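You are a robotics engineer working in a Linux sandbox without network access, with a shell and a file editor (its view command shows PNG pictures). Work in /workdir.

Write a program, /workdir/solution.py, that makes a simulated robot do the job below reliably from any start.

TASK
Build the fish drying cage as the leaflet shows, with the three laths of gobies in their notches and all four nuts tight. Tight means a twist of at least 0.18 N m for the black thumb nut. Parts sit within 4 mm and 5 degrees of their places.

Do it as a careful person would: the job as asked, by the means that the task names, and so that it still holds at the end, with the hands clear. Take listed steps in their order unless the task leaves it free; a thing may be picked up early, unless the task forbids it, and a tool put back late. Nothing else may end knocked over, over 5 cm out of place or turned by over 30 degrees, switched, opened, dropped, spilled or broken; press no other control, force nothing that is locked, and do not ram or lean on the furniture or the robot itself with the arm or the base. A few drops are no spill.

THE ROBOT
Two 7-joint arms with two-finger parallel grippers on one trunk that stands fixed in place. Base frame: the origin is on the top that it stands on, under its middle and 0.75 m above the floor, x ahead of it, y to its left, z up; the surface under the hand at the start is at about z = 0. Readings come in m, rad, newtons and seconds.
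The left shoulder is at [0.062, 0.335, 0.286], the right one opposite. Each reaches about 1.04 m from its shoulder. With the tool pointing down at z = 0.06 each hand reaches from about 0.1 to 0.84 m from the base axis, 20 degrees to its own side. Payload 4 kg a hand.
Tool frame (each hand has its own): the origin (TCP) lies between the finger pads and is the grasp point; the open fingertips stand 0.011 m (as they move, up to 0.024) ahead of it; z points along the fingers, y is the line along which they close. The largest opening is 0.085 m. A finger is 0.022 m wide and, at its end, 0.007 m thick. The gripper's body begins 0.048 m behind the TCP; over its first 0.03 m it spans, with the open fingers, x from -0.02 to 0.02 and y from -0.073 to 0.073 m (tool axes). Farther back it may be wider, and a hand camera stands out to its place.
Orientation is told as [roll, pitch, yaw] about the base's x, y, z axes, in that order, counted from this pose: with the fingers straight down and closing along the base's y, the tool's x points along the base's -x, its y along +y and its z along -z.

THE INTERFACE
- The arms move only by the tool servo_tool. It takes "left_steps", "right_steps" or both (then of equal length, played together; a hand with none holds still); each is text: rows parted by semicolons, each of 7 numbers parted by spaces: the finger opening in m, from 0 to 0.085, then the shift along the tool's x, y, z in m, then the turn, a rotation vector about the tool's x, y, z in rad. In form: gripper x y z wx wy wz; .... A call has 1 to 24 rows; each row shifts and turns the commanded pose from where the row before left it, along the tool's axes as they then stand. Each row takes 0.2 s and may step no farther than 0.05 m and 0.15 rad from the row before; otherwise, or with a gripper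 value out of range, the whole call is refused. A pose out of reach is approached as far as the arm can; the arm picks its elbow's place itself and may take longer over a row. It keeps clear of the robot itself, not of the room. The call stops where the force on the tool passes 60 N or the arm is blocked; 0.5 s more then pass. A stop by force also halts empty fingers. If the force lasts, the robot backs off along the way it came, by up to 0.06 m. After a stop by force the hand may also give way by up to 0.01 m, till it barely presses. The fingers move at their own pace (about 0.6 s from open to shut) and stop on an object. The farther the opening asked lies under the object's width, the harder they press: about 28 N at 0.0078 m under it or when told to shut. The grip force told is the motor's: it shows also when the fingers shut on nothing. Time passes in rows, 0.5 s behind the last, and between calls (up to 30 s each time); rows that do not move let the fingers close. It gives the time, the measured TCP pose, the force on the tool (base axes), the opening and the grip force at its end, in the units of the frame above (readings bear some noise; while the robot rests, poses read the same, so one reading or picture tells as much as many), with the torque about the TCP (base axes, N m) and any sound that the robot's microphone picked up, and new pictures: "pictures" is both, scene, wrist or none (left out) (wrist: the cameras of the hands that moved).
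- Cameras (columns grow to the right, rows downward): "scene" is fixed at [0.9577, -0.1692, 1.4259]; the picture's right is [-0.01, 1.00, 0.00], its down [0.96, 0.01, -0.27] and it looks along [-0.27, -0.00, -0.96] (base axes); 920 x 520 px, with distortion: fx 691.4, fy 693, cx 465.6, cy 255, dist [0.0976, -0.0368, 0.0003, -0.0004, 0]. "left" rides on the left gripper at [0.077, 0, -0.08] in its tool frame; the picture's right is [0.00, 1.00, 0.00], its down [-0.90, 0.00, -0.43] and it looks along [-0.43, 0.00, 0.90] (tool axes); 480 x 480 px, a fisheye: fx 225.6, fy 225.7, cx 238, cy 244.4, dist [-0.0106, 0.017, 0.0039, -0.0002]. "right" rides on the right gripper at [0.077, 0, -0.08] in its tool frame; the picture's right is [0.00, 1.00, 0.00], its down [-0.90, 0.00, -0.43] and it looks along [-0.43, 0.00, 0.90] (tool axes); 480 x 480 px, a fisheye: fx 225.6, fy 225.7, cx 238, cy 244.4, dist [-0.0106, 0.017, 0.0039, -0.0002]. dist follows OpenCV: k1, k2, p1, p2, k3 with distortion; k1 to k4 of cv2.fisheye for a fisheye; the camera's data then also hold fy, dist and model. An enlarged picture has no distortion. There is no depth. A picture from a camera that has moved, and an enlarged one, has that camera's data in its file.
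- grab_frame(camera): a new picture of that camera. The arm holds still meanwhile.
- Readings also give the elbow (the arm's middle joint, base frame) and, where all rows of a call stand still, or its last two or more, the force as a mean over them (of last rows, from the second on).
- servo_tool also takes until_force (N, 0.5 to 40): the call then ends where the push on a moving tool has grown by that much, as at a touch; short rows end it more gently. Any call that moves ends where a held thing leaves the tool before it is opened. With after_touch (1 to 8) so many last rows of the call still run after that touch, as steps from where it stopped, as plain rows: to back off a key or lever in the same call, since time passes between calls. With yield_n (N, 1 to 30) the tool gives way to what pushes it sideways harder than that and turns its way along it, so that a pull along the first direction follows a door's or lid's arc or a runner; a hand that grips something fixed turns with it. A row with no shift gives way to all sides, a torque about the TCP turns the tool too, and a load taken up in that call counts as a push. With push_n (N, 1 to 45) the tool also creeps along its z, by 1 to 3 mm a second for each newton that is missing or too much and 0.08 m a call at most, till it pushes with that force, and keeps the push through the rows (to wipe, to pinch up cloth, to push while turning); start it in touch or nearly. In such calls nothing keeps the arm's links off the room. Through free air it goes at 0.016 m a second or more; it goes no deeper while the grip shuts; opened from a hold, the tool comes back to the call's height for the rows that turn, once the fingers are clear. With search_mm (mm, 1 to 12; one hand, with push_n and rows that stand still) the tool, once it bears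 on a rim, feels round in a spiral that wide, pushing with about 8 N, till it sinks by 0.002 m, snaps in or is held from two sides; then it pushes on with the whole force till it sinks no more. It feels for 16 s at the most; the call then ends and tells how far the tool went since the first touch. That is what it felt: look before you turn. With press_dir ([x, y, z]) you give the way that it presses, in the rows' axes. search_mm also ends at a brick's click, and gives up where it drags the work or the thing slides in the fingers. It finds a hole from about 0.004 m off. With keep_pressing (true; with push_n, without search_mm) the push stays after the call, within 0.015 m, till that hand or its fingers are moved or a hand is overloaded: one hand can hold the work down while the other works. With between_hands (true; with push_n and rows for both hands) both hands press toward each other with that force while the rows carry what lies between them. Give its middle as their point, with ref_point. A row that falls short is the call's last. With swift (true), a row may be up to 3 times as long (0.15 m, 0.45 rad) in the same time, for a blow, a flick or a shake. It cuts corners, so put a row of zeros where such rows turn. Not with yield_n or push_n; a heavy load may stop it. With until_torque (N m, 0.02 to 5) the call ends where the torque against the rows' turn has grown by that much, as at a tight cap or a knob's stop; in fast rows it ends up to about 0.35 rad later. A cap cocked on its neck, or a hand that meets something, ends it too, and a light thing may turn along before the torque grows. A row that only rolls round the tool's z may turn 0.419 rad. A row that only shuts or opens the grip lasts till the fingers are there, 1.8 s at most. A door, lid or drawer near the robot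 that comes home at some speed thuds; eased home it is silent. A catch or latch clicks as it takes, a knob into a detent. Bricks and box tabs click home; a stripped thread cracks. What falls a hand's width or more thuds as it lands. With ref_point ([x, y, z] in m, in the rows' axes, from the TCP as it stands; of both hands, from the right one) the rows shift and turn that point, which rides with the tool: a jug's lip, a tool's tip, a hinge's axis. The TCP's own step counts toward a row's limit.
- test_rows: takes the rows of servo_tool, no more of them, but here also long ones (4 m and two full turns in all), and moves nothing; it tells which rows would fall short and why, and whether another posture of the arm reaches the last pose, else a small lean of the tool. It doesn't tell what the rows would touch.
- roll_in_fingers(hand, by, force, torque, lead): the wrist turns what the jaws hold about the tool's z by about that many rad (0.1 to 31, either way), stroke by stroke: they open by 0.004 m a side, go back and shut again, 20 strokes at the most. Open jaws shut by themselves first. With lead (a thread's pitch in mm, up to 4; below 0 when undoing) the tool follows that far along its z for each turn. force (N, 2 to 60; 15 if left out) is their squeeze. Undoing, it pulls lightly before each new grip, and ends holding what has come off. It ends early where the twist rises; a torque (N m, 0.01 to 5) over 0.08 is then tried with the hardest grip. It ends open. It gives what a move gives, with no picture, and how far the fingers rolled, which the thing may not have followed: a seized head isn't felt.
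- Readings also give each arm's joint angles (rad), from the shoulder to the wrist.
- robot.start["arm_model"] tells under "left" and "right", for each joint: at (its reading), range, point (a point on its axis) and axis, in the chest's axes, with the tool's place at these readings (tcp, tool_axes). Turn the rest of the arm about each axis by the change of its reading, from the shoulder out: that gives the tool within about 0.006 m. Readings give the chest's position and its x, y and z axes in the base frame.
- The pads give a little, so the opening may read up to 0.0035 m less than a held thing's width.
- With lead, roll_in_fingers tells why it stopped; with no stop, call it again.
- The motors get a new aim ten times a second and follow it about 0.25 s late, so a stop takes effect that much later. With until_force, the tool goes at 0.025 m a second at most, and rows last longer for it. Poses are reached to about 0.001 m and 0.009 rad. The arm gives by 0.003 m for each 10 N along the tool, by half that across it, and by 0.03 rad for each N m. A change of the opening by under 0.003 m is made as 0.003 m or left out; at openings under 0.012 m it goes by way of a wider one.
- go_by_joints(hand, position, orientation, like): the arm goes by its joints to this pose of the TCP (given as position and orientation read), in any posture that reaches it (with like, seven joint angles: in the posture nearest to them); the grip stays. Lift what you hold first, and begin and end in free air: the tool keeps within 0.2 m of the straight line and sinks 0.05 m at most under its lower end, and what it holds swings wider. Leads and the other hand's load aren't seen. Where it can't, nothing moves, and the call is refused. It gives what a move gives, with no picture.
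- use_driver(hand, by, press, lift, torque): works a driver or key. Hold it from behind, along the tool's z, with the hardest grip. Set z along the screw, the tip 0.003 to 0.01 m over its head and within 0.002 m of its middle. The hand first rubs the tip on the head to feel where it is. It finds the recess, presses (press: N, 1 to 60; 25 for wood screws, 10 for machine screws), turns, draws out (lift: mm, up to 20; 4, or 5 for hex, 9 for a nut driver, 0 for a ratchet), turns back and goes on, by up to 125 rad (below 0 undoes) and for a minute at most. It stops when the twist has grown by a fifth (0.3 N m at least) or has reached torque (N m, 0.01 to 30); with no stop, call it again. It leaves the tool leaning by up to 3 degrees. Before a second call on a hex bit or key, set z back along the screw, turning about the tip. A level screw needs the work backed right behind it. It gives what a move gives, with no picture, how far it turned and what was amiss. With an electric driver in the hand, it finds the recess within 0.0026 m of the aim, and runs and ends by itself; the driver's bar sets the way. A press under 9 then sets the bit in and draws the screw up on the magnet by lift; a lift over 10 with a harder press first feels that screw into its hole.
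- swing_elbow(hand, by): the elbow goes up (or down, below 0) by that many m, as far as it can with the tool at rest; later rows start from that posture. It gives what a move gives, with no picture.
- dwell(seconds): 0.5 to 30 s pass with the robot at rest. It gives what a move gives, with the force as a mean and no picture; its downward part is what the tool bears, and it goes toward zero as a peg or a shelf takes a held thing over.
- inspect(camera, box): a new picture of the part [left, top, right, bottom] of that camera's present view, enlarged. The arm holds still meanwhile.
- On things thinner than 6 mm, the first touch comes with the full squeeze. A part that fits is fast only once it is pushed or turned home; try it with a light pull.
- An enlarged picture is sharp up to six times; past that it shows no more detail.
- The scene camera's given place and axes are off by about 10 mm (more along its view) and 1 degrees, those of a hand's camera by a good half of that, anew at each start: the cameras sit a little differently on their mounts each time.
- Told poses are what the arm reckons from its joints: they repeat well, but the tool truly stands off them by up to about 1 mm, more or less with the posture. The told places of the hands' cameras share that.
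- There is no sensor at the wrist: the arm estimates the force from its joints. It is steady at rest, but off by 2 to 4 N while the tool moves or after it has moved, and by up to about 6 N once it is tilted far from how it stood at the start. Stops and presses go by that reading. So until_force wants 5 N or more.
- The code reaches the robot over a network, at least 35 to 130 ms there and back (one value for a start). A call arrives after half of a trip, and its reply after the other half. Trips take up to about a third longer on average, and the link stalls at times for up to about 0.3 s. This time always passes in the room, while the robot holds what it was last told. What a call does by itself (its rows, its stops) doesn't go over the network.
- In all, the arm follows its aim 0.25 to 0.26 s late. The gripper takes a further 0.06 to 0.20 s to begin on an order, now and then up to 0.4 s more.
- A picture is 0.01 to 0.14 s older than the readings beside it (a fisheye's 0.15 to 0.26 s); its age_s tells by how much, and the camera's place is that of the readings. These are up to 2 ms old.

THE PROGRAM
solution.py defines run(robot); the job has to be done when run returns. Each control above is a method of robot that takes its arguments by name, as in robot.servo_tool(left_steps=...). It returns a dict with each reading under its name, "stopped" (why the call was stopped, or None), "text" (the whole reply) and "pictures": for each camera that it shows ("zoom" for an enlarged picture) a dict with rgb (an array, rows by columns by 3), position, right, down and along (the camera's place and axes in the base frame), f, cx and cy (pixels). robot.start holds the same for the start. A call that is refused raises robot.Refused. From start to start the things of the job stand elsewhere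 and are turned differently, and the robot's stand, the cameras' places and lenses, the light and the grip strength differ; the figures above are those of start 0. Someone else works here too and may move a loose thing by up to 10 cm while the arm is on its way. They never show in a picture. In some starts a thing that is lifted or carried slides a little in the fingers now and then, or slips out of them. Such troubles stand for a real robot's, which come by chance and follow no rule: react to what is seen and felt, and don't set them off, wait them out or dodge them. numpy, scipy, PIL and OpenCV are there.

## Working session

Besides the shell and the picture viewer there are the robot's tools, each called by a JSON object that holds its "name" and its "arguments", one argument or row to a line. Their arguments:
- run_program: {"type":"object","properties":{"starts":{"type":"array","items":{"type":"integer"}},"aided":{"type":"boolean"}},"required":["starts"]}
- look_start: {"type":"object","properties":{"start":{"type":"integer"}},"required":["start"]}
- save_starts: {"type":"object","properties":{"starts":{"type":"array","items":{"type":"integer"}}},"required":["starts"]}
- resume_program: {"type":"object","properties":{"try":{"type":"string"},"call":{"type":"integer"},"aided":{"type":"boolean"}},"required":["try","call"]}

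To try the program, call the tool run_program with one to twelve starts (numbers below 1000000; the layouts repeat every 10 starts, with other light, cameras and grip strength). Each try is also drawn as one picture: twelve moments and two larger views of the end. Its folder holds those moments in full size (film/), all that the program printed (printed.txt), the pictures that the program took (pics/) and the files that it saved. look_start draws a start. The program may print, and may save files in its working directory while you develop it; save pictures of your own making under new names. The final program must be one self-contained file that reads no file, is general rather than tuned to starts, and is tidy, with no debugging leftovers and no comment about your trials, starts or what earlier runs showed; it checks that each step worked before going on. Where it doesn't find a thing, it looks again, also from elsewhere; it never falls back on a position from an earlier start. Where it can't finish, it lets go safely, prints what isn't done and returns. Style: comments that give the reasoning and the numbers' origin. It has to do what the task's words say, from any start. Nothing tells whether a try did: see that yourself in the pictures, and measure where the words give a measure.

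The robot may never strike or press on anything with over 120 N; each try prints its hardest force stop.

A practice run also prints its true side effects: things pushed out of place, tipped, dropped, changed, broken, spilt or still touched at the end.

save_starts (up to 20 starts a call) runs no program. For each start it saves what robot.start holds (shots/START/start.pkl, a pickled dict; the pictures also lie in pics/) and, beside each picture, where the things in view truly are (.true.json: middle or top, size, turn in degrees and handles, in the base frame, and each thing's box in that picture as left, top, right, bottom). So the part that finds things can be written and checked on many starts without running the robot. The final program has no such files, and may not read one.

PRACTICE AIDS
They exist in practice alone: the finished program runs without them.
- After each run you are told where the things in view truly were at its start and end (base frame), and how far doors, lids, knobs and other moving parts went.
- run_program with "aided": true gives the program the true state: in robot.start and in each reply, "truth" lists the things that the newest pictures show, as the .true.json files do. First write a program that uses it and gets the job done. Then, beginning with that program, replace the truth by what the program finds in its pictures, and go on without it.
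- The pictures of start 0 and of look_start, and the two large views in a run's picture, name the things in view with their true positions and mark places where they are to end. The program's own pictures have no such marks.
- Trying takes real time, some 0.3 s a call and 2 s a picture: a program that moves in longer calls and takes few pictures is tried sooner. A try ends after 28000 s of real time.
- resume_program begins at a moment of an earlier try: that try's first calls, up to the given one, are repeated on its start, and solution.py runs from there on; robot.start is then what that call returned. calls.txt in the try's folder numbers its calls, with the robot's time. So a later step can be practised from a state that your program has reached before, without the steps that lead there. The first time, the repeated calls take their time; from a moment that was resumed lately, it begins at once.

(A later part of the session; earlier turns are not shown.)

{"name": "run_program", "arguments": {
  "starts": [60,61,62,63,64,65,66,68,69,70],
  "aided": true
}}

```text
start 60: the program ran to its end; ended at 976 s after 775 calls; force stops 0; side effects: none; picture: runs/017_start60/film.png
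truly, at the start (base frame, m): grooved post middle [0.608, -0.28, 0.076], turned 90.0 degrees; grooved post middle [0.608, -0.21, 0.076], turned 180.0 degrees; grooved post middle [0.608, -0.14, 0.076], turned 90.0 degrees; grooved post middle [0.608, -0.07, 0.076], turned 180.0 degrees; long gauze panel middle [0.424, -0.465, 0.074], turned 90.0 degrees; long gauze panel middle [0.499, -0.465, 0.074], turned 90.0 degrees; short gauze panel middle [0.572, -0.445, 0.075], turned 90.0 degrees; short gauze panel middle [0.647, -0.445, 0.075], turned 90.0 degrees; lath of gobies middle [0.675, 0.11, 0.07], turned 180.0 degrees; lath of gobies middle [0.63, 0.11, 0.07], turned 180.0 degrees; lath of gobies middle [0.585, 0.11, 0.07], turned 180.0 degrees; cage roof middle [0.46, 0.11, 0.025], turned 90.0 degrees; black thumb nut middle [0.67, -0.28, 0.016], turned 90.0 degrees; black thumb nut middle [0.67, -0.21, 0.016], turned 90.0 degrees; black thumb nut middle [0.67, -0.14, 0.016], turned 90.0 degrees; black thumb nut middle [0.67, -0.07, 0.016], turned 90.0 degrees
truly, at the end (base frame, m): grooved post middle [0.538, -0.274, 0.096], turned 88.0 degrees; grooved post middle [0.539, -0.074, 0.096], turned -179.0 degrees; grooved post middle [0.409, -0.274, 0.096], turned 0.0 degrees; grooved post middle [0.408, -0.074, 0.096], turned -90.0 degrees; long gauze panel middle [0.539, -0.174, 0.095], turned -90.0 degrees; long gauze panel middle [0.408, -0.174, 0.095], turned -90.0 degrees; short gauze panel middle [0.473, -0.075, 0.095], turned -180.0 degrees; short gauze panel middle [0.473, -0.274, 0.095], turned -180.0 degrees; lath of gobies middle [0.474, -0.174, 0.107], turned -89.0 degrees; lath of gobies middle [0.473, -0.228, 0.107], turned 90.0 degrees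; lath of gobies middle [0.473, -0.119, 0.107], turned -90.0 degrees; cage roof middle [0.461, 0.11, 0.025], turned 90.0 degrees; black thumb nut middle [0.67, -0.28, 0.016], turned 90.0 degrees; black thumb nut middle [0.67, -0.21, 0.016], turned 90.0 degrees; black thumb nut middle [0.67, -0.14, 0.016], turned 90.0 degrees; black thumb nut middle [0.67, -0.07, 0.016], turned 90.0 degrees
Setback: the base is not where it was
Setback: the base is not to be seen
Setback: the base is not to be seen
Setback: the base is not where it was
Setback: the base is not to be seen
Setback: the base is not to be seen
Setback: the base is not where it was
Not done: a roof is missing; a nut is missing; a nut is missing; a nut is missing; a nut is missing
real s 1828 cpu 129 {'servo_tool': 1062, 'go_by_joints': 10, 'grab_frame': 325, 'inspect': 226, 'swing_elbow': 10} calls 776

start 61: the program ran to its end; ended at 941 s after 718 calls; force stops 0; side effects: none; picture: runs/017_start61/film.png
truly, at the start (base frame, m): grooved post middle [0.608, -0.08, 0.076], turned 90.0 degrees; grooved post middle [0.608, -0.01, 0.076], turned 180.0 degrees; grooved post middle [0.608, 0.06, 0.076], turned 90.0 degrees; grooved post middle [0.608, 0.13, 0.076], turned 180.0 degrees; long gauze panel middle [0.424, -0.265, 0.074], turned 90.0 degrees; long gauze panel middle [0.499, -0.265, 0.074], turned 90.0 degrees; short gauze panel middle [0.572, -0.245, 0.075], turned 90.0 degrees; short gauze panel middle [0.647, -0.245, 0.075], turned 90.0 degrees; lath of gobies middle [0.675, 0.31, 0.07], turned 180.0 degrees; lath of gobies middle [0.63, 0.31, 0.07], turned 180.0 degrees; lath of gobies middle [0.585, 0.31, 0.07], turned 180.0 degrees; cage roof middle [0.46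, 0.31, 0.025], turned 90.0 degrees; black thumb nut middle [0.67, -0.08, 0.016], turned 90.0 degrees; black thumb nut middle [0.67, -0.01, 0.016], turned 90.0 degrees; black thumb nut middle [0.67, 0.06, 0.016], turned 90.0 degrees; black thumb nut middle [0.67, 0.13, 0.016], turned 90.0 degrees
truly, at the end (base frame, m): grooved post middle [0.538, -0.076, 0.096], turned 90.0 degrees; grooved post middle [0.408, 0.124, 0.096], turned -90.0 degrees; grooved post middle [0.408, -0.076, 0.096], turned 0.0 degrees; grooved post middle [0.537, 0.124, 0.096], turned 180.0 degrees; long gauze panel middle [0.537, 0.024, 0.095], turned 90.0 degrees; long gauze panel middle [0.408, 0.024, 0.095], turned 90.0 degrees; short gauze panel middle [0.473, 0.124, 0.095], turned 0.0 degrees; short gauze panel middle [0.472, -0.075, 0.095], turned 0.0 degrees; lath of gobies middle [0.472, 0.079, 0.107], turned -90.0 degrees; lath of gobies middle [0.472, 0.024, 0.107], turned -90.0 degrees; lath of gobies middle [0.473, -0.032, 0.107], turned -89.0 degrees; cage roof middle [0.461, 0.311, 0.025], turned 91.0 degrees; black thumb nut middle [0.67, -0.08, 0.016], turned 90.0 degrees; black thumb nut middle [0.67, -0.01, 0.016], turned 90.0 degrees; black thumb nut middle [0.67, 0.06, 0.016], turned 90.0 degrees; black thumb nut middle [0.67, 0.13, 0.016], turned 90.0 degrees
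Setback: the base is not where it was
Setback: the base is not to be seen
Setback: the base is not to be seen
Setback: the base is not where it was
Setback: the base is not to be seen
Setback: the base is not to be seen
Setback: the base is not where it was
Not done: a roof is missing; a nut is missing; a nut is missing; a nut is missing; a nut is missing
real s 1726 cpu 132 {'servo_tool': 995, 'go_by_joints': 13, 'grab_frame': 306, 'inspect': 232, 'swing_elbow': 7} calls 719

start 62: the program ran to its end; ended at 1074 s after 936 calls; force stops 0; side effects: none; picture: runs/017_start62/film.png
truly, at the start (base frame, m): grooved post middle [0.608, -0.08, 0.076], turned 90.0 degrees; grooved post middle [0.608, -0.01, 0.076], turned 180.0 degrees; grooved post middle [0.608, 0.06, 0.076], turned 90.0 degrees; grooved post middle [0.608, 0.13, 0.076], turned 180.0 degrees; long gauze panel middle [0.424, -0.265, 0.074], turned 90.0 degrees; long gauze panel middle [0.499, -0.265, 0.074], turned 90.0 degrees; short gauze panel middle [0.572, -0.245, 0.075], turned 90.0 degrees; short gauze panel middle [0.647, -0.245, 0.075], turned 90.0 degrees; lath of gobies middle [0.675, 0.31, 0.07], turned 180.0 degrees; lath of gobies middle [0.63, 0.31, 0.07], turned 180.0 degrees; lath of gobies middle [0.585, 0.31, 0.07], turned 180.0 degrees; cage roof middle [0.46, 0.31, 0.025], turned 90.0 degrees; black thumb nut middle [0.67, -0.08, 0.016], turned 90.0 degrees; black thumb nut middle [0.67, -0.01, 0.016], turned 90.0 degrees; black thumb nut middle [0.67, 0.06, 0.016], turned 90.0 degrees; black thumb nut middle [0.67, 0.13, 0.016], turned 90.0 degrees
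truly, at the end (base frame, m): grooved post middle [0.489, -0.063, 0.096], turned 78.0 degrees; grooved post middle [0.402, 0.158, 0.096], turned -95.0 degrees; grooved post middle [0.363, -0.037, 0.096], turned -5.0 degrees; grooved post middle [0.529, 0.132, 0.096], turned 168.0 degrees; long gauze panel middle [0.423, -0.369, 0.026], turned 110.0 degrees; long gauze panel middle [0.503, -0.264, 0.074], turned 90.0 degrees; short gauze panel middle [0.467, 0.145, 0.095], turned -12.0 degrees; short gauze panel middle [0.427, -0.049, 0.095], turned -12.0 degrees; lath of gobies middle [0.675, 0.311, 0.07], turned 180.0 degrees; lath of gobies middle [0.63, 0.311, 0.07], turned 180.0 degrees; lath of gobies middle [0.585, 0.311, 0.07], turned 180.0 degrees; cage roof middle [0.46, 0.311, 0.025], turned 90.0 degrees; black thumb nut middle [0.67, -0.079, 0.016], turned 90.0 degrees; black thumb nut middle [0.67, -0.009, 0.016], turned 90.0 degrees; black thumb nut middle [0.67, 0.061, 0.016], turned 90.0 degrees; black thumb nut middle [0.67, 0.131, 0.016], turned 90.0 degrees
Setback: the long panel does not go in
Setback: the long panel does not go in
Setback: the right hand does not get where it is sent
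Setback: the base is not to be seen
Setback: the base is not to be seen
Setback: the base is not to be seen
Setback: no hand can bring a long panel to its place
Not done: a long panel is missing; a long panel is missing; a lath is missing; a lath is missing; a lath is missing; a roof is missing; a nut is missing; a nut is missing; a nut is missing; a nut is missing
real s 2216 cpu 127 {'servo_tool': 1411, 'go_by_joints': 11, 'grab_frame': 418, 'inspect': 168, 'swing_elbow': 18} calls 937

start 63: the program ran to its end; ended at 1051 s after 823 calls; force stops 0; side effects: none; picture: runs/017_start63/film.png
truly, at the start (base frame, m): grooved post middle [0.608, -0.28, 0.076], turned 90.0 degrees; grooved post middle [0.608, -0.21, 0.076], turned 180.0 degrees; grooved post middle [0.608, -0.14, 0.076], turned 90.0 degrees; grooved post middle [0.608, -0.07, 0.076], turned 180.0 degrees; long gauze panel middle [0.424, -0.465, 0.074], turned 90.0 degrees; long gauze panel middle [0.499, -0.465, 0.074], turned 90.0 degrees; short gauze panel middle [0.572, -0.445, 0.075], turned 90.0 degrees; short gauze panel middle [0.647, -0.445, 0.075], turned 90.0 degrees; lath of gobies middle [0.675, 0.11, 0.07], turned 180.0 degrees; lath of gobies middle [0.63, 0.11, 0.07], turned 180.0 degrees; lath of gobies middle [0.585, 0.11, 0.07], turned 180.0 degrees; cage roof middle [0.46, 0.11, 0.025], turned 90.0 degrees; black thumb nut middle [0.67, -0.28, 0.016], turned 90.0 degrees; black thumb nut middle [0.67, -0.21, 0.016], turned 90.0 degrees; black thumb nut middle [0.67, -0.14, 0.016], turned 90.0 degrees; black thumb nut middle [0.67, -0.07, 0.016], turned 90.0 degrees
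truly, at the end (base frame, m): grooved post middle [0.538, -0.274, 0.096], turned 91.0 degrees; grooved post middle [0.537, -0.075, 0.096], turned 179.0 degrees; grooved post middle [0.408, -0.275, 0.096], turned 0.0 degrees; grooved post middle [0.407, -0.075, 0.096], turned -90.0 degrees; long gauze panel middle [0.407, -0.176, 0.095], turned -90.0 degrees; long gauze panel middle [0.537, -0.174, 0.095], turned -90.0 degrees; short gauze panel middle [0.472, -0.075, 0.095], turned -180.0 degrees; short gauze panel middle [0.473, -0.274, 0.095], turned -180.0 degrees; lath of gobies middle [0.471, -0.175, 0.107], turned -89.0 degrees; lath of gobies middle [0.471, -0.23, 0.107], turned 91.0 degrees; lath of gobies middle [0.472, -0.12, 0.107], turned -89.0 degrees; cage roof middle [0.461, 0.112, 0.025], turned 90.0 degrees; black thumb nut middle [0.67, -0.28, 0.016], turned 90.0 degrees; black thumb nut middle [0.67, -0.21, 0.016], turned 90.0 degrees; black thumb nut middle [0.67, -0.14, 0.016], turned 90.0 degrees; black thumb nut middle [0.67, -0.07, 0.016], turned 90.0 degrees
Setback: the lath slipped out of the right hand
Setback: the base is not where it was
Setback: the base is not to be seen
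Setback: the base is not to be seen
Setback: the base is not where it was
Setback: the base is not to be seen
Setback: the base is not to be seen
Setback: the base is not where it was
Not done: a roof is missing; a nut is missing; a nut is missing; a nut is missing; a nut is missing
real s 1914 cpu 139 {'servo_tool': 1100, 'go_by_joints': 11, 'grab_frame': 344, 'inspect': 232, 'swing_elbow': 18} calls 824

start 64: the program ran to its end; ended at 1237 s after 851 calls; force stops 0; side effects: none; picture: runs/017_start64/film.png
truly, at the start (base frame, m): grooved post middle [0.608, -0.28, 0.076], turned 90.0 degrees; grooved post middle [0.608, -0.21, 0.076], turned 180.0 degrees; grooved post middle [0.608, -0.14, 0.076], turned 90.0 degrees; grooved post middle [0.608, -0.07, 0.076], turned 180.0 degrees; long gauze panel middle [0.423, -0.465, 0.074], turned 90.0 degrees; long gauze panel middle [0.498, -0.465, 0.074], turned 90.0 degrees; short gauze panel middle [0.572, -0.445, 0.075], turned 90.0 degrees; short gauze panel middle [0.647, -0.445, 0.075], turned 90.0 degrees; lath of gobies middle [0.675, 0.11, 0.07], turned 180.0 degrees; lath of gobies middle [0.63, 0.11, 0.07], turned 180.0 degrees; lath of gobies middle [0.585, 0.11, 0.07], turned 180.0 degrees; cage roof middle [0.46, 0.11, 0.025], turned 90.0 degrees; black thumb nut middle [0.67, -0.28, 0.016], turned 90.0 degrees; black thumb nut middle [0.67, -0.21, 0.016], turned 90.0 degrees; black thumb nut middle [0.67, -0.14, 0.016], turned 90.0 degrees; black thumb nut middle [0.67, -0.07, 0.016], turned 90.0 degrees
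truly, at the end (base frame, m): grooved post middle [0.537, -0.276, 0.096], turned 90.0 degrees; grooved post middle [0.537, -0.076, 0.096], turned -177.0 degrees; grooved post middle [0.408, -0.276, 0.096], turned 0.0 degrees; grooved post middle [0.408, -0.076, 0.096], turned -86.0 degrees; long gauze panel middle [0.408, -0.177, 0.095], turned -90.0 degrees; long gauze panel middle [0.537, -0.177, 0.095], turned -90.0 degrees; short gauze panel middle [0.473, -0.076, 0.095], turned 180.0 degrees; short gauze panel middle [0.473, -0.275, 0.095], turned 180.0 degrees; lath of gobies middle [0.66, 0.108, 0.072], turned 178.0 degrees; lath of gobies middle [0.688, 0.111, 0.071], turned 178.0 degrees; lath of gobies middle [0.474, -0.122, 0.107], turned -90.0 degrees; cage roof middle [0.46, 0.11, 0.025], turned 90.0 degrees; black thumb nut middle [0.67, -0.28, 0.016], turned 90.0 degrees; black thumb nut middle [0.67, -0.21, 0.016], turned 90.0 degrees; black thumb nut middle [0.67, -0.14, 0.016], turned 90.0 degrees; black thumb nut middle [0.67, -0.07, 0.016], turned 90.0 degrees
Setback: the lath slipped out of the left hand
Setback: the left hand does not get where it is sent
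Setback: the left hand does not get where it is sent
Setback: the fingers did not close on the lath
Setback: the fingers did not close on the lath
Setback: the fingers did not close on the lath
Setback: the fingers met something on the way to the lath
Not done: a lath is missing; a lath is missing; a lath is missing; a roof is missing; a nut is missing; a nut is missing; a nut is missing; a nut is missing
real s 2270 cpu 114 {'servo_tool': 1417, 'go_by_joints': 11, 'grab_frame': 360, 'inspect': 254, 'swing_elbow': 60} calls 852

start 65: the program ran to its end; ended at 992 s after 762 calls; force stops 0; side effects: none; picture: runs/017_start65/film.png
truly, at the start (base frame, m): grooved post middle [0.608, -0.28, 0.076], turned 90.0 degrees; grooved post middle [0.608, -0.21, 0.076], turned 180.0 degrees; grooved post middle [0.608, -0.14, 0.076], turned 90.0 degrees; grooved post middle [0.608, -0.07, 0.076], turned 180.0 degrees; long gauze panel middle [0.424, -0.465, 0.074], turned 90.0 degrees; long gauze panel middle [0.499, -0.465, 0.074], turned 90.0 degrees; short gauze panel middle [0.572, -0.445, 0.075], turned 90.0 degrees; short gauze panel middle [0.647, -0.445, 0.075], turned 90.0 degrees; lath of gobies middle [0.675, 0.11, 0.07], turned 180.0 degrees; lath of gobies middle [0.63, 0.11, 0.07], turned 180.0 degrees; lath of gobies middle [0.585, 0.11, 0.07], turned 180.0 degrees; cage roof middle [0.46, 0.11, 0.025], turned 90.0 degrees; black thumb nut middle [0.67, -0.28, 0.016], turned 90.0 degrees; black thumb nut middle [0.67, -0.21, 0.016], turned 90.0 degrees; black thumb nut middle [0.67, -0.14, 0.016], turned 90.0 degrees; black thumb nut middle [0.67, -0.07, 0.016], turned 90.0 degrees
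truly, at the end (base frame, m): grooved post middle [0.538, -0.275, 0.096], turned 88.0 degrees; grooved post middle [0.538, -0.075, 0.096], turned 179.0 degrees; grooved post middle [0.409, -0.274, 0.096], turned 0.0 degrees; grooved post middle [0.408, -0.075, 0.096], turned -92.0 degrees; long gauze panel middle [0.409, -0.175, 0.095], turned -90.0 degrees; long gauze panel middle [0.539, -0.176, 0.095], turned -90.0 degrees; short gauze panel middle [0.473, -0.275, 0.095], turned 180.0 degrees; short gauze panel middle [0.473, -0.076, 0.095], turned -179.0 degrees; lath of gobies middle [0.474, -0.174, 0.107], turned -90.0 degrees; lath of gobies middle [0.474, -0.231, 0.107], turned 90.0 degrees; lath of gobies middle [0.473, -0.121, 0.107], turned -90.0 degrees; cage roof middle [0.464, 0.111, 0.025], turned 90.0 degrees; black thumb nut middle [0.67, -0.28, 0.016], turned 90.0 degrees; black thumb nut middle [0.67, -0.21, 0.016], turned 90.0 degrees; black thumb nut middle [0.67, -0.14, 0.016], turned 90.0 degrees; black thumb nut middle [0.67, -0.07, 0.016], turned 90.0 degrees
Setback: the base is not where it was
Setback: the base is not to be seen
Setback: the base is not to be seen
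Setback: the base is not where it was
Setback: the base is not to be seen
Setback: the base is not to be seen
Setback: the base is not where it was
Not done: a roof is missing; a nut is missing; a nut is missing; a nut is missing; a nut is missing
real s 1911 cpu 133 {'servo_tool': 1146, 'go_by_joints': 12, 'grab_frame': 312, 'inspect': 242, 'swing_elbow': 13} calls 763

start 66: the program ran to its end; ended at 987 s after 781 calls; force stops 0; side effects: none; picture: runs/017_start66/film.png
truly, at the start (base frame, m): grooved post middle [0.608, -0.08, 0.076], turned 90.0 degrees; grooved post middle [0.608, -0.01, 0.076], turned 180.0 degrees; grooved post middle [0.608, 0.06, 0.076], turned 90.0 degrees; grooved post middle [0.608, 0.13, 0.076], turned 180.0 degrees; long gauze panel middle [0.424, -0.265, 0.074], turned 90.0 degrees; long gauze panel middle [0.499, -0.265, 0.074], turned 90.0 degrees; short gauze panel middle [0.572, -0.245, 0.075], turned 90.0 degrees; short gauze panel middle [0.647, -0.245, 0.075], turned 90.0 degrees; lath of gobies middle [0.675, 0.31, 0.07], turned 180.0 degrees; lath of gobies middle [0.63, 0.31, 0.07], turned 180.0 degrees; lath of gobies middle [0.585, 0.31, 0.07], turned 180.0 degrees; cage roof middle [0.46, 0.31, 0.025], turned 90.0 degrees; black thumb nut middle [0.67, -0.08, 0.016], turned 90.0 degrees; black thumb nut middle [0.67, -0.01, 0.016], turned 90.0 degrees; black thumb nut middle [0.67, 0.06, 0.016], turned 90.0 degrees; black thumb nut middle [0.67, 0.13, 0.016], turned 90.0 degrees
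truly, at the end (base frame, m): grooved post middle [0.538, -0.075, 0.096], turned 90.0 degrees; grooved post middle [0.409, 0.126, 0.096], turned -90.0 degrees; grooved post middle [0.408, -0.074, 0.096], turned 0.0 degrees; grooved post middle [0.538, 0.125, 0.096], turned 180.0 degrees; long gauze panel middle [0.537, 0.026, 0.095], turned 90.0 degrees; long gauze panel middle [0.408, 0.026, 0.095], turned 90.0 degrees; short gauze panel middle [0.473, 0.126, 0.095], turned 0.0 degrees; short gauze panel middle [0.473, -0.074, 0.095], turned 0.0 degrees; lath of gobies middle [0.472, -0.029, 0.107], turned -90.0 degrees; lath of gobies middle [0.472, 0.025, 0.107], turned -90.0 degrees; lath of gobies middle [0.473, 0.08, 0.107], turned -90.0 degrees; cage roof middle [0.459, 0.312, 0.025], turned 90.0 degrees; black thumb nut middle [0.67, -0.08, 0.016], turned 90.0 degrees; black thumb nut middle [0.67, -0.01, 0.016], turned 90.0 degrees; black thumb nut middle [0.67, 0.06, 0.016], turned 90.0 degrees; black thumb nut middle [0.67, 0.13, 0.016], turned 90.0 degrees
Setback: the base is not where it was
Setback: the base is not to be seen
Setback: the base is not to be seen
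Setback: the base is not where it was
Setback: the base is not to be seen
Setback: the base is not to be seen
Setback: the base is not where it was
Not done: a roof is missing; a nut is missing; a nut is missing; a nut is missing; a nut is missing
real s 1833 cpu 132 {'servo_tool': 1072, 'go_by_joints': 12, 'grab_frame': 337, 'inspect': 236, 'swing_elbow': 5} calls 782

start 68: the program ran to its end; ended at 959 s after 731 calls; force stops 0; side effects: none; picture: runs/017_start68/film.png
truly, at the start (base frame, m): grooved post middle [0.608, -0.28, 0.076], turned 90.0 degrees; grooved post middle [0.608, -0.21, 0.076], turned 180.0 degrees; grooved post middle [0.608, -0.14, 0.076], turned 90.0 degrees; grooved post middle [0.608, -0.07, 0.076], turned 180.0 degrees; long gauze panel middle [0.423, -0.465, 0.074], turned 90.0 degrees; long gauze panel middle [0.498, -0.465, 0.074], turned 90.0 degrees; short gauze panel middle [0.572, -0.445, 0.075], turned 90.0 degrees; short gauze panel middle [0.647, -0.445, 0.075], turned 90.0 degrees; lath of gobies middle [0.675, 0.11, 0.07], turned 180.0 degrees; lath of gobies middle [0.63, 0.11, 0.07], turned 180.0 degrees; lath of gobies middle [0.585, 0.11, 0.07], turned 180.0 degrees; cage roof middle [0.46, 0.11, 0.025], turned 90.0 degrees; black thumb nut middle [0.67, -0.28, 0.016], turned 90.0 degrees; black thumb nut middle [0.67, -0.21, 0.016], turned 90.0 degrees; black thumb nut middle [0.67, -0.14, 0.016], turned 90.0 degrees; black thumb nut middle [0.67, -0.07, 0.016], turned 90.0 degrees
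truly, at the end (base frame, m): grooved post middle [0.54, -0.275, 0.096], turned 92.0 degrees; grooved post middle [0.538, -0.075, 0.096], turned 179.0 degrees; grooved post middle [0.41, -0.277, 0.096], turned 1.0 degrees; grooved post middle [0.408, -0.077, 0.096], turned -89.0 degrees; long gauze panel middle [0.409, -0.178, 0.095], turned -89.0 degrees; long gauze panel middle [0.538, -0.175, 0.095], turned -89.0 degrees; short gauze panel middle [0.473, -0.076, 0.095], turned -180.0 degrees; short gauze panel middle [0.475, -0.276, 0.095], turned -180.0 degrees; lath of gobies middle [0.474, -0.175, 0.107], turned -89.0 degrees; lath of gobies middle [0.474, -0.231, 0.107], turned 91.0 degrees; lath of gobies middle [0.473, -0.121, 0.107], turned -88.0 degrees; cage roof middle [0.458, 0.111, 0.025], turned 90.0 degrees; black thumb nut middle [0.67, -0.28, 0.016], turned 90.0 degrees; black thumb nut middle [0.67, -0.21, 0.016], turned 90.0 degrees; black thumb nut middle [0.67, -0.14, 0.016], turned 90.0 degrees; black thumb nut middle [0.67, -0.07, 0.016], turned 90.0 degrees
Setback: the base is not where it was
Setback: the base is not to be seen
Setback: the base is not to be seen
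Setback: the base is not where it was
Setback: the base is not to be seen
Setback: the base is not to be seen
Setback: the base is not where it was
Not done: a roof is missing; a nut is missing; a nut is missing; a nut is missing; a nut is missing
real s 1785 cpu 130 {'servo_tool': 1026, 'go_by_joints': 11, 'grab_frame': 307, 'inspect': 229, 'swing_elbow': 12} calls 732

start 69: the program ran to its end; ended at 961 s after 758 calls; force stops 0; side effects: none; picture: runs/017_start69/film.png
truly, at the start (base frame, m): grooved post middle [0.608, -0.28, 0.076], turned 90.0 degrees; grooved post middle [0.608, -0.21, 0.076], turned 180.0 degrees; grooved post middle [0.608, -0.14, 0.076], turned 90.0 degrees; grooved post middle [0.608, -0.07, 0.076], turned 180.0 degrees; long gauze panel middle [0.424, -0.465, 0.074], turned 90.0 degrees; long gauze panel middle [0.499, -0.465, 0.074], turned 90.0 degrees; short gauze panel middle [0.572, -0.445, 0.075], turned 90.0 degrees; short gauze panel middle [0.647, -0.445, 0.075], turned 90.0 degrees; lath of gobies middle [0.675, 0.11, 0.07], turned 180.0 degrees; lath of gobies middle [0.63, 0.11, 0.07], turned 180.0 degrees; lath of gobies middle [0.585, 0.11, 0.07], turned 180.0 degrees; cage roof middle [0.46, 0.11, 0.025], turned 90.0 degrees; black thumb nut middle [0.67, -0.28, 0.016], turned 90.0 degrees; black thumb nut middle [0.67, -0.21, 0.016], turned 90.0 degrees; black thumb nut middle [0.67, -0.14, 0.016], turned 90.0 degrees; black thumb nut middle [0.67, -0.07, 0.016], turned 90.0 degrees
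truly, at the end (base frame, m): grooved post middle [0.539, -0.274, 0.096], turned 90.0 degrees; grooved post middle [0.408, -0.075, 0.096], turned -90.0 degrees; grooved post middle [0.409, -0.274, 0.096], turned -2.0 degrees; grooved post middle [0.539, -0.074, 0.096], turned -180.0 degrees; long gauze panel middle [0.409, -0.175, 0.095], turned -90.0 degrees; long gauze panel middle [0.539, -0.175, 0.095], turned -90.0 degrees; short gauze panel middle [0.473, -0.075, 0.095], turned -180.0 degrees; short gauze panel middle [0.474, -0.275, 0.095], turned -180.0 degrees; lath of gobies middle [0.474, -0.175, 0.107], turned -89.0 degrees; lath of gobies middle [0.474, -0.229, 0.107], turned 90.0 degrees; lath of gobies middle [0.475, -0.12, 0.107], turned -90.0 degrees; cage roof middle [0.464, 0.11, 0.025], turned 89.0 degrees; black thumb nut middle [0.67, -0.28, 0.016], turned 90.0 degrees; black thumb nut middle [0.67, -0.21, 0.016], turned 90.0 degrees; black thumb nut middle [0.67, -0.14, 0.016], turned 90.0 degrees; black thumb nut middle [0.67, -0.07, 0.016], turned 90.0 degrees
Setback: the base is not where it was
Setback: the base is not to be seen
Setback: the base is not to be seen
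Setback: the base is not where it was
Setback: the base is not to be seen
Setback: the base is not to be seen
Setback: the base is not where it was
Not done: a roof is missing; a nut is missing; a nut is missing; a nut is missing; a nut is missing
real s 1861 cpu 130 {'servo_tool': 1099, 'go_by_joints': 12, 'grab_frame': 321, 'inspect': 231, 'swing_elbow': 11} calls 759

start 70: the program ran to its end; ended at 1043 s after 780 calls; force stops 0; side effects: none; picture: runs/017_start70/film.png
truly, at the start (base frame, m): grooved post middle [0.608, -0.28, 0.076], turned 90.0 degrees; grooved post middle [0.608, -0.21, 0.076], turned 180.0 degrees; grooved post middle [0.608, -0.14, 0.076], turned 90.0 degrees; grooved post middle [0.608, -0.07, 0.076], turned 180.0 degrees; long gauze panel middle [0.423, -0.465, 0.074], turned 90.0 degrees; long gauze panel middle [0.498, -0.465, 0.074], turned 90.0 degrees; short gauze panel middle [0.572, -0.445, 0.075], turned 90.0 degrees; short gauze panel middle [0.647, -0.445, 0.075], turned 90.0 degrees; lath of gobies middle [0.675, 0.11, 0.07], turned 180.0 degrees; lath of gobies middle [0.63, 0.11, 0.07], turned 180.0 degrees; lath of gobies middle [0.585, 0.11, 0.07], turned 180.0 degrees; cage roof middle [0.46, 0.11, 0.025], turned 90.0 degrees; black thumb nut middle [0.67, -0.28, 0.016], turned 90.0 degrees; black thumb nut middle [0.67, -0.21, 0.016], turned 90.0 degrees; black thumb nut middle [0.67, -0.14, 0.016], turned 90.0 degrees; black thumb nut middle [0.67, -0.07, 0.016], turned 90.0 degrees
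truly, at the end (base frame, m): grooved post middle [0.537, -0.275, 0.096], turned 92.0 degrees; grooved post middle [0.537, -0.075, 0.096], turned 178.0 degrees; grooved post middle [0.408, -0.275, 0.096], turned 1.0 degrees; grooved post middle [0.407, -0.075, 0.096], turned -90.0 degrees; long gauze panel middle [0.407, -0.175, 0.095], turned -90.0 degrees; long gauze panel middle [0.536, -0.175, 0.095], turned -90.0 degrees; short gauze panel middle [0.473, -0.074, 0.095], turned -180.0 degrees; short gauze panel middle [0.472, -0.274, 0.095], turned 180.0 degrees; lath of gobies middle [0.472, -0.175, 0.107], turned -90.0 degrees; lath of gobies middle [0.471, -0.23, 0.107], turned 90.0 degrees; lath of gobies middle [0.471, -0.12, 0.107], turned -89.0 degrees; cage roof middle [0.471, 0.135, 0.025], turned 91.0 degrees; black thumb nut middle [0.67, -0.28, 0.016], turned 90.0 degrees; black thumb nut middle [0.67, -0.21, 0.016], turned 90.0 degrees; black thumb nut middle [0.67, -0.14, 0.016], turned 90.0 degrees; black thumb nut middle [0.67, -0.07, 0.016], turned 90.0 degrees
Setback: the base is not where it was
Setback: the base is not to be seen
Setback: the base is not to be seen
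Setback: the roof is not where it was
Setback: the base is not where it was
Setback: the base is not to be seen
Setback: the base is not where it was
Not done: a roof is missing; a nut is missing; a nut is missing; a nut is missing; a nut is missing
real s 1949 cpu 139 {'servo_tool': 1158, 'go_by_joints': 12, 'grab_frame': 321, 'inspect': 240, 'swing_elbow': 17} calls 781
```

```bash
cd /workdir; n=$(grep -n "SETBACK" runs/017_start60/notes.txt | head -1 | cut -d: -f1); sed -n "$((n-45)),$((n+22))p" runs/017_start60/notes.txt | cut -c1-200; ls runs/017_start60 | grep jpg | tail -8
```

```text
   miss [ 0.2  0.4  1.3 -0.2 -3.5 -9.4]
   miss [ 0.5  0.4 -0.  -0.3 -3.4 -8.9]
   there 0.97 98
   opening 8.2 28.6 [ 0.6 -0.6  0.5]
#477    held share 0.96 [-0.3  0.  -0.1  0.   0.8  0. ] -> [-0.2 -0.  -0.1 -0.2  0.8  1.4]
   refit 0.97 0.97 [-0.  -0.  -0.   0.   0.   0.1] [-0.  -0.  -0.   0.   0.   0.1]
#481 far share 0.97 [-0.3 -0.  -0.1 -0.1  0.8  1.5] [ 2.  -1.   0.1]
   base 0.86 [ 472.5 -173.8   27.4] 1574
   base 0.85 [ 472.5 -173.9   27.4] 1574
   miss [-3.1  0.3 -1.1 -5.4  0.3  3.3]
   miss [-0.4  0.7 -1.3  1.4 -4.9  3.3]
   miss [-0.1 -0.7 -0.6  1.4 -4.6  3.2]
   miss [-0.3  0.1 -0.3  1.5 -4.9  3.3]
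#492    peck False [-0.3  0.1 -7.8  3.3 -6.5  3.2] [ 0.7 -1.1  0.6]
   home False [-0.8  0.2 -0.7  3.2  0.5  3.3] [-1.  -1.9  3.1]
== state 496 t 586.8 inspect
   base 0.81 [ 472.5 -174.2   27.3] 1573
   refit 0.91 0.91 [-0.2  0.5  0.2 10.7 -7.6  5.7] [-0.2  0.5  0.2 10.7 -7.6  5.7]
#503    placed lath share 0.91 [-0.3 -0.6  0.2 10.7 -7.6  6.5]
== state 503 t 590.3 square
   base 0.79 [ 473.3 -174.5   27.5] 1575
   refit 0.95 0.95 [-0.1  0.1 -0.2  0.7  0.2 -9.9] [-0.1  0.1 -0.2  0.7  0.2 -9.9]
#512    placed post share 0.95 [  0.1   0.3  -0.2   2.3  -1.7 -16.2]
== state 512 t 603.1 square
   base 0.83 [ 472.8 -174.    27.7] 1574
   refit 0.95 0.95 [  0.2  -0.    0.1   2.4  -1.2 -10.1] [  0.2  -0.    0.1   2.4  -1.2 -10.1]
#520    placed post share 0.95 [  0.3  -0.1   0.1   1.1  -2.5 -10.9]
== state 520 t 612.8 square
   base 0.84 [ 472.9 -174.1   27.7] 1570
   refit 0.96 0.96 [ -0.2   0.3   0.4   1.2   1.1 -13.3] [ -0.2   0.3   0.4   1.2   1.1 -13.3]
#528    placed post share 0.96 [ -0.2  -0.1   0.4  -1.6   1.9 -29.3]
== state 528 t 620.3 square
   base 0.85 [ 473.5 -174.3   27. ] 1574
   refit 0.94 0.94 [-0.1  0.1  0.7 -0.6 -1.  11.8] [-0.1  0.1  0.7 -0.6 -1.  11.8]
#536    placed post share 0.94 [-0.3  0.2  0.7  1.2  0.2 10.1]
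== state 536 t 629.1 fill
plan 
#540 pick roof right share 0.97 moved [-0.9 -1.3  0.2 -3.2 -4.7 -2. ] [460.8 109.3   8.5]
   miss [-0.5  1.  -0.7 -0.1  6.7 -0.7]
   there 0.65 312
   opening 16.0 28.8 [ 0.1 -1.   1. ]
#548    held share 0.95 [-0.   0.   0.8  0.  -5.7  0. ] -> [ 0.2 -0.3  0.8 -2.1 -5.7 -0.7]
   refit 0.96 0.96 [-0.   0.  -0.  -0.3 -0.5 -0.4] [-0.   0.  -0.  -0.3 -0.5 -0.4]
#553 far share 0.96 [ 0.2 -0.3  0.8 -2.4 -6.2 -1.2] [-0.1 -0.6 -2.4]
   base 0.00 [ 473.5 -174.3   27. ] 1574
SETBACK #553 the base is not where it was
   base 0.00 [ 473.5 -174.3   27. ] 1574
SETBACK #571 the base is not to be seen
   elbow [ 19.9  24.3 -29.1 129.3   6.8 161.3 239.1]
   base 0.00 [ 473.5 -174.3   27. ] 1574
SETBACK #591 the base is not to be seen
   elbow [ -9.6  35.1  74.4 143.1 -23.  144.9  83.4]
   elbow [  56.2   42.6   22.   144.3   -9.1  128.5 -108.4]
SEARCHED #619 roof
      roof [461.7 110.    8.1] 0.98
      roof [636.7 121.3   5.8] 0.43
      roof [286.   91.4   8.3] 0.36
      roof [640.7 288.4   5.6] 0.29
   elbow [  63.2   28.4   43.6  166.7  -12.7  121.5 -232.5]
   base 0.60 [ 473.6 -174.1   27. ] 1575
   there 0.60 1730
   there 0.57 1754
   there 0.60 1708
== state 637 t 776.4 fill
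plan 
   elbow [ 11.2  30.9 -40.5 164.1  13.1 121.8 232. ]
#643 pick roof right share 0.97 moved [-1.  -0.8  0.2 -3.3  0.1  0.4] [462.5 108.9   8.4]
   miss [-0.2  1.7 -1.2  2.2  1.1  5.8]
v0548_held.jpg
v0553_far.jpg
v0643_pick.jpg
v0655_held.jpg
v0660_far.jpg
v0750_pick.jpg
v0762_held.jpg
v0767_far.jpg
```

View /workdir/runs/017_start60/v0553_far.jpg

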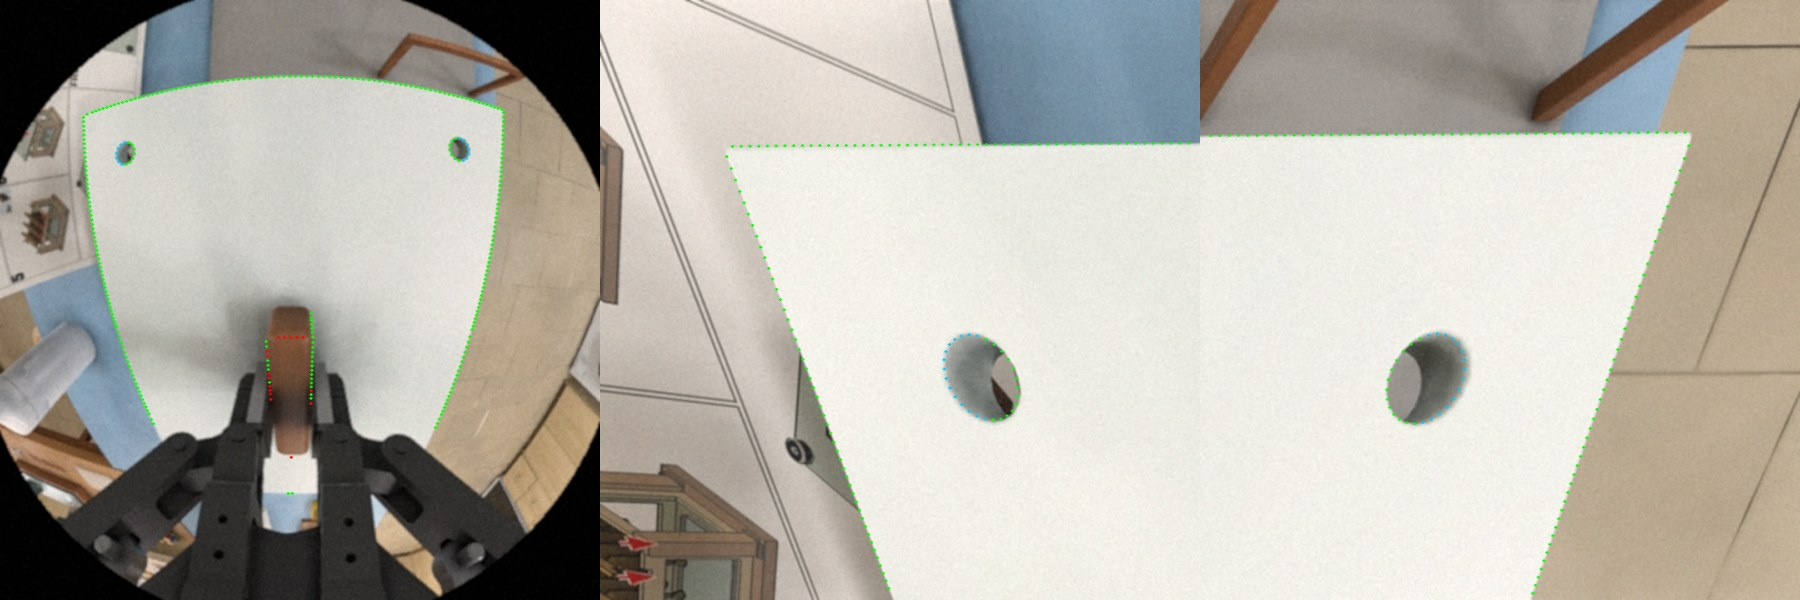

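```bash
cd /workdir; ls runs | cut -c1-3 | uniq -c | tr '\n' ' '; for r in $(ls -d runs/01[2-5]*| tail -30); do grep -A12 "pick roof" $r/notes.txt 2>/dev/null | grep -i "base" | head -3 | tr '\n' '|' | cut -c1-150; echo $r; done 2>/dev/null | grep base | head -8; grep -A22 "pick roof" runs/014*/notes.txt 2>/dev/null | head -40 | cut -c1-180
```

```text
      1 002       1 003       1 005       1 006       1 007      12 008       2 009       2 010       4 011       1 012       1 013      12 014       8 015      12 016      10 017    base 0.00 [ 471.8 -175.1   25.4] 1569|   base 0.00 [ 471.8 -175.1   25.4] 1569|   base 0.00 [ 472.6 -176.2   25.5] 1573|
   base 0.00 [472.6  24.7  27.5] 1569|   base 0.00 [472.6  24.7  27.5] 1569|
   base 0.00 [471.9  25.2  27.5] 1571|   base 0.00 [471.9  25.2  27.5] 1571|
   base 0.00 [ 471.7 -174.7   23.3] 1573|   base 0.00 [ 471.7 -174.7   23.3] 1573|   base 0.00 [ 472.9 -175.4   23.4] 1575|
   base 0.00 [472.1  25.2  27.2] 1574|   base 0.00 [472.1  25.2  27.2] 1574|
runs/014_start21/notes.txt:#348 pick roof left share 0.93 moved [ 0.4 -0.5  0.6  4.8 -2.1 -2.7] [459.5 310.7   8.6]
runs/014_start21/notes.txt-   off [-0.7  3.3  0.3 -1.2 -3.  -4.2] [-0.2 -0.5  0.1]
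runs/014_start21/notes.txt-   opening 16.1 21.7 [-0.4 -0.7 -1.2] [ 17. -22.   1.]
runs/014_start21/notes.txt-#356    held share 0.96 [0.4 0.  0.2 0.  3.8 0. ] -> [ 0.8 -0.   0.2  1.   3.3 -1.4]
runs/014_start21/notes.txt-   hold 0.93 0.95 [-0.1 -0.2  0.4 -1.3  3.1  0. ]
runs/014_start21/notes.txt-#361 hover share 0.93 pads [ 0.8 -0.   0.2  1.   3.3 -1.4] -> [ 0.8 -0.   0.2  1.   3.3 -1.4] seat [0. 0. 0. 0. 0. 0.] [ 0.1  0.9 -2.4]
runs/014_start21/notes.txt-   miss [ 0.9  1.5 -0.8  1.6  1.   4.4]
runs/014_start21/notes.txt-   miss [ 0.1 -0.6 -0.4  1.3  0.9  4.6]
runs/014_start21/notes.txt-   hold 0.93 0.95 [-0.1 -0.2  0.4 -1.1  3.2 -0.2]
runs/014_start21/notes.txt-#367    peck None share 0.93 slid [0. 0. 0. 0. 0. 0.] at [-0.2 -1.2 -8.9  1.4  0.8  4.8] [ 0.5  0.  -2.7] [-1.  5.  6.]
runs/014_start21/notes.txt-   down None [-0.1  0.5  0.3]
runs/014_start21/notes.txt-   home None [-0.5 -1.4  0.7  1.5  1.2  3.8] [-1.2 -0.1  4. ]
runs/014_start21/notes.txt-#375    placed share 0.98 [-0.4 -1.1  0.4  4.2  1.1  4.4]
runs/014_start21/notes.txt-== state 375 t 447.3
runs/014_start21/notes.txt-#378 pick nut left share 0.83 moved [-1.3 -0.8  0.6  0.1  0.3 -0. ] [668.6 129.8   7.5]
runs/014_start21/notes.txt-   off [-1.9 -1.9  1.5  0.9 -0.6 -7.6] [ 0.  -0.1  0.6]
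runs/014_start21/notes.txt-   opening 28.0 21.4 [0.1 0.  0.6] [12. -7.  6.]
runs/014_start21/notes.txt-#385    held share 0.79 [ 1.6  0.  -1.3  0.   1.6  0. ] -> [ 1.9 -0.1 -1.3  0.1  1.6  0. ]
runs/014_start21/notes.txt-   hold 0.82 0.91 [-1.   0.1  0.6 -0.1 37.3  0. ]
runs/014_start21/notes.txt-   SLID
runs/014_start21/notes.txt-#389 hover share 0.91 pads [ 1.9 -0.1 -1.3  0.1  1.6  0. ] -> [ 0.9  0.  -0.7  0.  38.9  0. ] seat [-0.2 -0.4 -0.1  0.   0.   9.8] [ 0.6  0.  -0.9]
runs/014_start21/notes.txt-   miss [ -1.9   0.3  -0.5   3.6 -32.6  -7.3]
runs/014_start21/notes.txt-   miss [ 0.1 -0.2 -1.1 -8.8 -3.5  2.3]
--
runs/014_start25/notes.txt:#387 pick roof right share 0.97 moved [ 0.6 -1.1  1.1 -4.2 -3.7 -1.6] [461.1 110.    9.3]
runs/014_start25/notes.txt-   off [-0.2 -0.4 -1.7 -4.2 -1.4 -0.4] [-0.4 -0.4 -0.9]
runs/014_start25/notes.txt-   opening 16.0 31.8 [ 0.1 -0.1 -0.2] [-7. 13. -7.]
runs/014_start25/notes.txt-#395    held share 0.97 [0.2 0.  1.6 0.  1.4 0. ] -> [ 0.1 -0.1  1.7  0.4  1.  -0.5]
runs/014_start25/notes.txt-   hold 0.97 0.97 [-0.2 -0.   0.5 -1.6  4.7 -0.9]
runs/014_start25/notes.txt-#400 hover share 0.97 pads [ 0.1 -0.1  1.7  0.4  1.  -0.5] -> [ 0.1 -0.1  1.7  0.4  1.  -0.5] seat [0. 0. 0. 0. 0. 0.] [-0.5 -1.  -2. ]
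runs/014_start25/notes.txt-   miss [-0.5  0.4  0.9 -3.3 -1.6  0.1]
runs/014_start25/notes.txt-   hold 0.96 0.97 [-0.2 -0.   0.6 -1.8  5.6 -0.9]
runs/014_start25/notes.txt-#404    peck None share 0.96 slid [0. 0. 0. 0. 0. 0.] at [-0.5  0.1 -7.7 -3.3 -2.   0. ] [-1.1  0.1 -3.9] [  4. -22.   6.]
runs/014_start25/notes.txt-   down None [-1.4  0.3 -2.7]
runs/014_start25/notes.txt-   call 406 servo_tool STOP stopped in row 7 (right hand): touch | t: 488.0
runs/014_start25/notes.txt-   home stopped in row 7 (right hand): the force on the tool changed by as much as was asked; the commanded pose now lies on the row's line, as far along
runs/014_start25/notes.txt-#412    placed share 0.98 [-0.3 -0.7  1.3 -6.5 -0.2  0.3]
runs/014_start25/notes.txt-== state 412 t 491.8
runs/014_start25/notes.txt-#415 pick nut right share 0.86 moved [ 0.1 -0.5  0.5  0.   0.4 -0. ] [ 670.8 -280.3    8.6]
runs/014_start25/notes.txt-   off [-0.6  0.   0.3 -2.3  0.8  0.8] [-1.3 -1.9 -1.1]
```

```bash
cd /workdir; n=$(grep -n "pick long" runs/017_start62/notes.txt | head -1 | cut -d: -f1); sed -n "$((n-12)),$((n+48))p" runs/017_start62/notes.txt | cut -c1-150; ls runs/017_start62 | grep jpg | tail -22 | tr '\n' ' '
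```

```text
   miss [ 0.3  0.4  0.1 -4.7  2.2  4.8]
#304    peck False [ 0.7  1.  -7.9 -2.3 -0.2  3. ] [ 0.1  1.2 -1.2]
   miss [ 0.1 -0.   0.1 -4.2  1.7  5. ]
   miss [ 0.1  0.1  0.3 -4.5  2.3  5.3]
   call 309 servo_tool STOP stopped in row 21 (right hand): touch | t: 366.1
   home True [ 0.2  1.4  1.4 -4.3 -2.2  2. ] [-0.9  1.9  1.5]
== state 312 t 368.8 inspect
   base 0.92 [471.9  24.2  27.7] 1579
   refit 0.94 0.94 [ 0.1 -0.1  0.2  0.6 -5.7  2.2] [ 0.1 -0.1  0.2  0.6 -5.8  2.1]
#322    placed short panel share 0.94 [ 0.1 -0.2  0.2  0.6 -5.7  2.3]
== state 322 t 372.3 fill
plan 
#325 pick long panel right share 0.75 moved [-2.5  2.2 -2.2 95.7 -0.1 -1.2] [ 417.8 -268.4    5.4]
   miss [-0.9  0.2  1.7  3.8  6.3 -0.3]
   miss [-1.1  0.1 -0.5  3.9  6.6 -0.3]
   there 0.74 347
   opening 6.1 20.4 [-0.5  1.7 -0.2]
#334    held share 0.80 [ 1.   0.   0.5  0.  -7.3  0. ] -> [ 1.6  0.   0.5 -0.9 -7.4  0.8]
   refit 0.86 0.96 [ 0.   0.1  0.   3.  -0.5  0.5] [  2.9  -0.3  -9.8   0.3 -81.7   0.6]
#338 far share 0.96 [  4.7  -0.3  -9.3  -0.5 -89.    1.5] [-0.4  1.4 -0.1]
   base 0.80 [471.8  24.1  27.7] 1577
   base 0.81 [471.9  24.2  27.7] 1578
   miss [-2.5  0.1  0.1  5.5  5.6  3.6]
   miss [-0.  -0.4  0.4 -5.1 -7.   3.9]
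   miss [ 0.2 -0.5  0.5 -5.8 -0.5  4.4]
   miss [ 0.1  0.4  0.2  3.  -2.2  2.6]
   call 349 servo_tool STOP stopped in row 7 (right hand): touch | t: 405.4
#349    peck True [ 0.2  0.9  3.3  1.6 -7.6  0.9] [-1.5 -0.6  1.2]
   home True [ -0.    1.5 138.3   1.6  -7.6   0.9] [-1.5 -0.6  1.2]
   levelled at 135.39730323108236
   refit 0.78 0.54 [-0.   0.4  0.2 -1.6 -1.3  4.4] [ 2.7 -0.4 -9.9 -1.  79.8 -2.8]
   miss [  2.7  -3.1  -0.3 -13.7   0.5 -17.9]
   miss [-0.2 -0.7  0.2 -0.4 -2.2 -4. ]
   miss [-0.5 -0.2  0.  -1.3 -0.2 -4.6]
   call 361 servo_tool STOP stopped in row 8 (right hand): touch | t: 415.6
#361    peck True [-0.9 -1.2  1.  -7.  -3.3 -9.2] [ 4.1  1.6 -0.3]
   home True [ -1.1  -0.5 136.   -7.   -3.3  -9.2] [ 4.1  1.6 -0.3]
   levelled at 135.27882957681737
   refit 0.90 0.84 [-0.1 -0.6  0.2  1.9 -1.8 -1.8] [-0.2 -0.1 10.  -2.4 79.7 -3. ]
   miss [-1.8 12.6 -1.  42.3  8.7 34.7]
   miss [ 0.7  4.6 -1.  14.2  1.4 12.8]
   miss [ 0.6  1.6 -1.4 -1.7  2.1 12.3]
   miss [ -1.2  -5.4  -0.1 -10.7   3.3 -12.5]
   call 375 servo_tool STOP stopped in row 8 (right hand): touch | t: 427.1
#375    peck True [  0.3  -6.6  -0.1 -18.   -7.5 -15.6] [-0.3  1.9  0.3]
   home True [  0.   -5.9 134.9 -18.   -7.5 -15.6] [-0.3  1.9  0.3]
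   levelled at 131.79350322262314
   refit 0.87 0.87 [ 0.1 -0.1  0.2 -0.1 -1.1  1.4] [ 0.1 -0.1  0.2 -0.1 -1.1  1.4]
   miss [ -3.  -14.    1.2 -44.3   9.4 -40. ]
   miss [-0.2 -2.6  1.8 -9.1 -2.7 -8.4]
   miss [ 0.  -1.4  0.1 -6.8 -2.7 -6.5]
   miss [-0.4 -0.5  0.2 -0.4 -2.9  1.4]
   call 389 servo_tool STOP stopped in row 9 (right hand): touch | t: 438.9
#389    peck True [  0.8  -2.5  -1.  -14.1 -12.5  -9.6] [1.2 1.6 0.6]
   home True [  0.5  -1.8 134.  -14.1 -12.5  -9.6] [1.2 1.6 0.6]
   levelled at 134.0862752425502
   refit 0.74 0.60 [-0.   0.8  0.  -0.9 -0.3  7.1] [  2.8  -0.1 -10.   -1.1  80.   -0.4]
   miss [ 2.7  3.  -1.2 12.9 -5.7  7.4]
   miss [ 1.2  2.2 -0.3  8.2 -3.3  8.1]
   miss [-0.8  1.4 -0.5  4.5 -1.5  4.1]
   miss [-0.3  0.3 -0.6  4.8  2.8  4.4]
v0186_held.jpg v0191_far.jpg v0195_hover.jpg v0219_placed.jpg v0224_pick.jpg v0232_held.jpg v0237_far.jpg v0241_hover.jpg v0263_placed.jpg v0267_pick.jpg v0275_held.jpg v0280_far.jpg v0284_hover.jpg v0322_placed.jpg v0325_pick.jpg v0334_held.jpg v0338_far.jpg v0341_hover.jpg v0600_far.jpg v0603_hover.jpg v0818_far.jpg v0820_hover.jpg 
```

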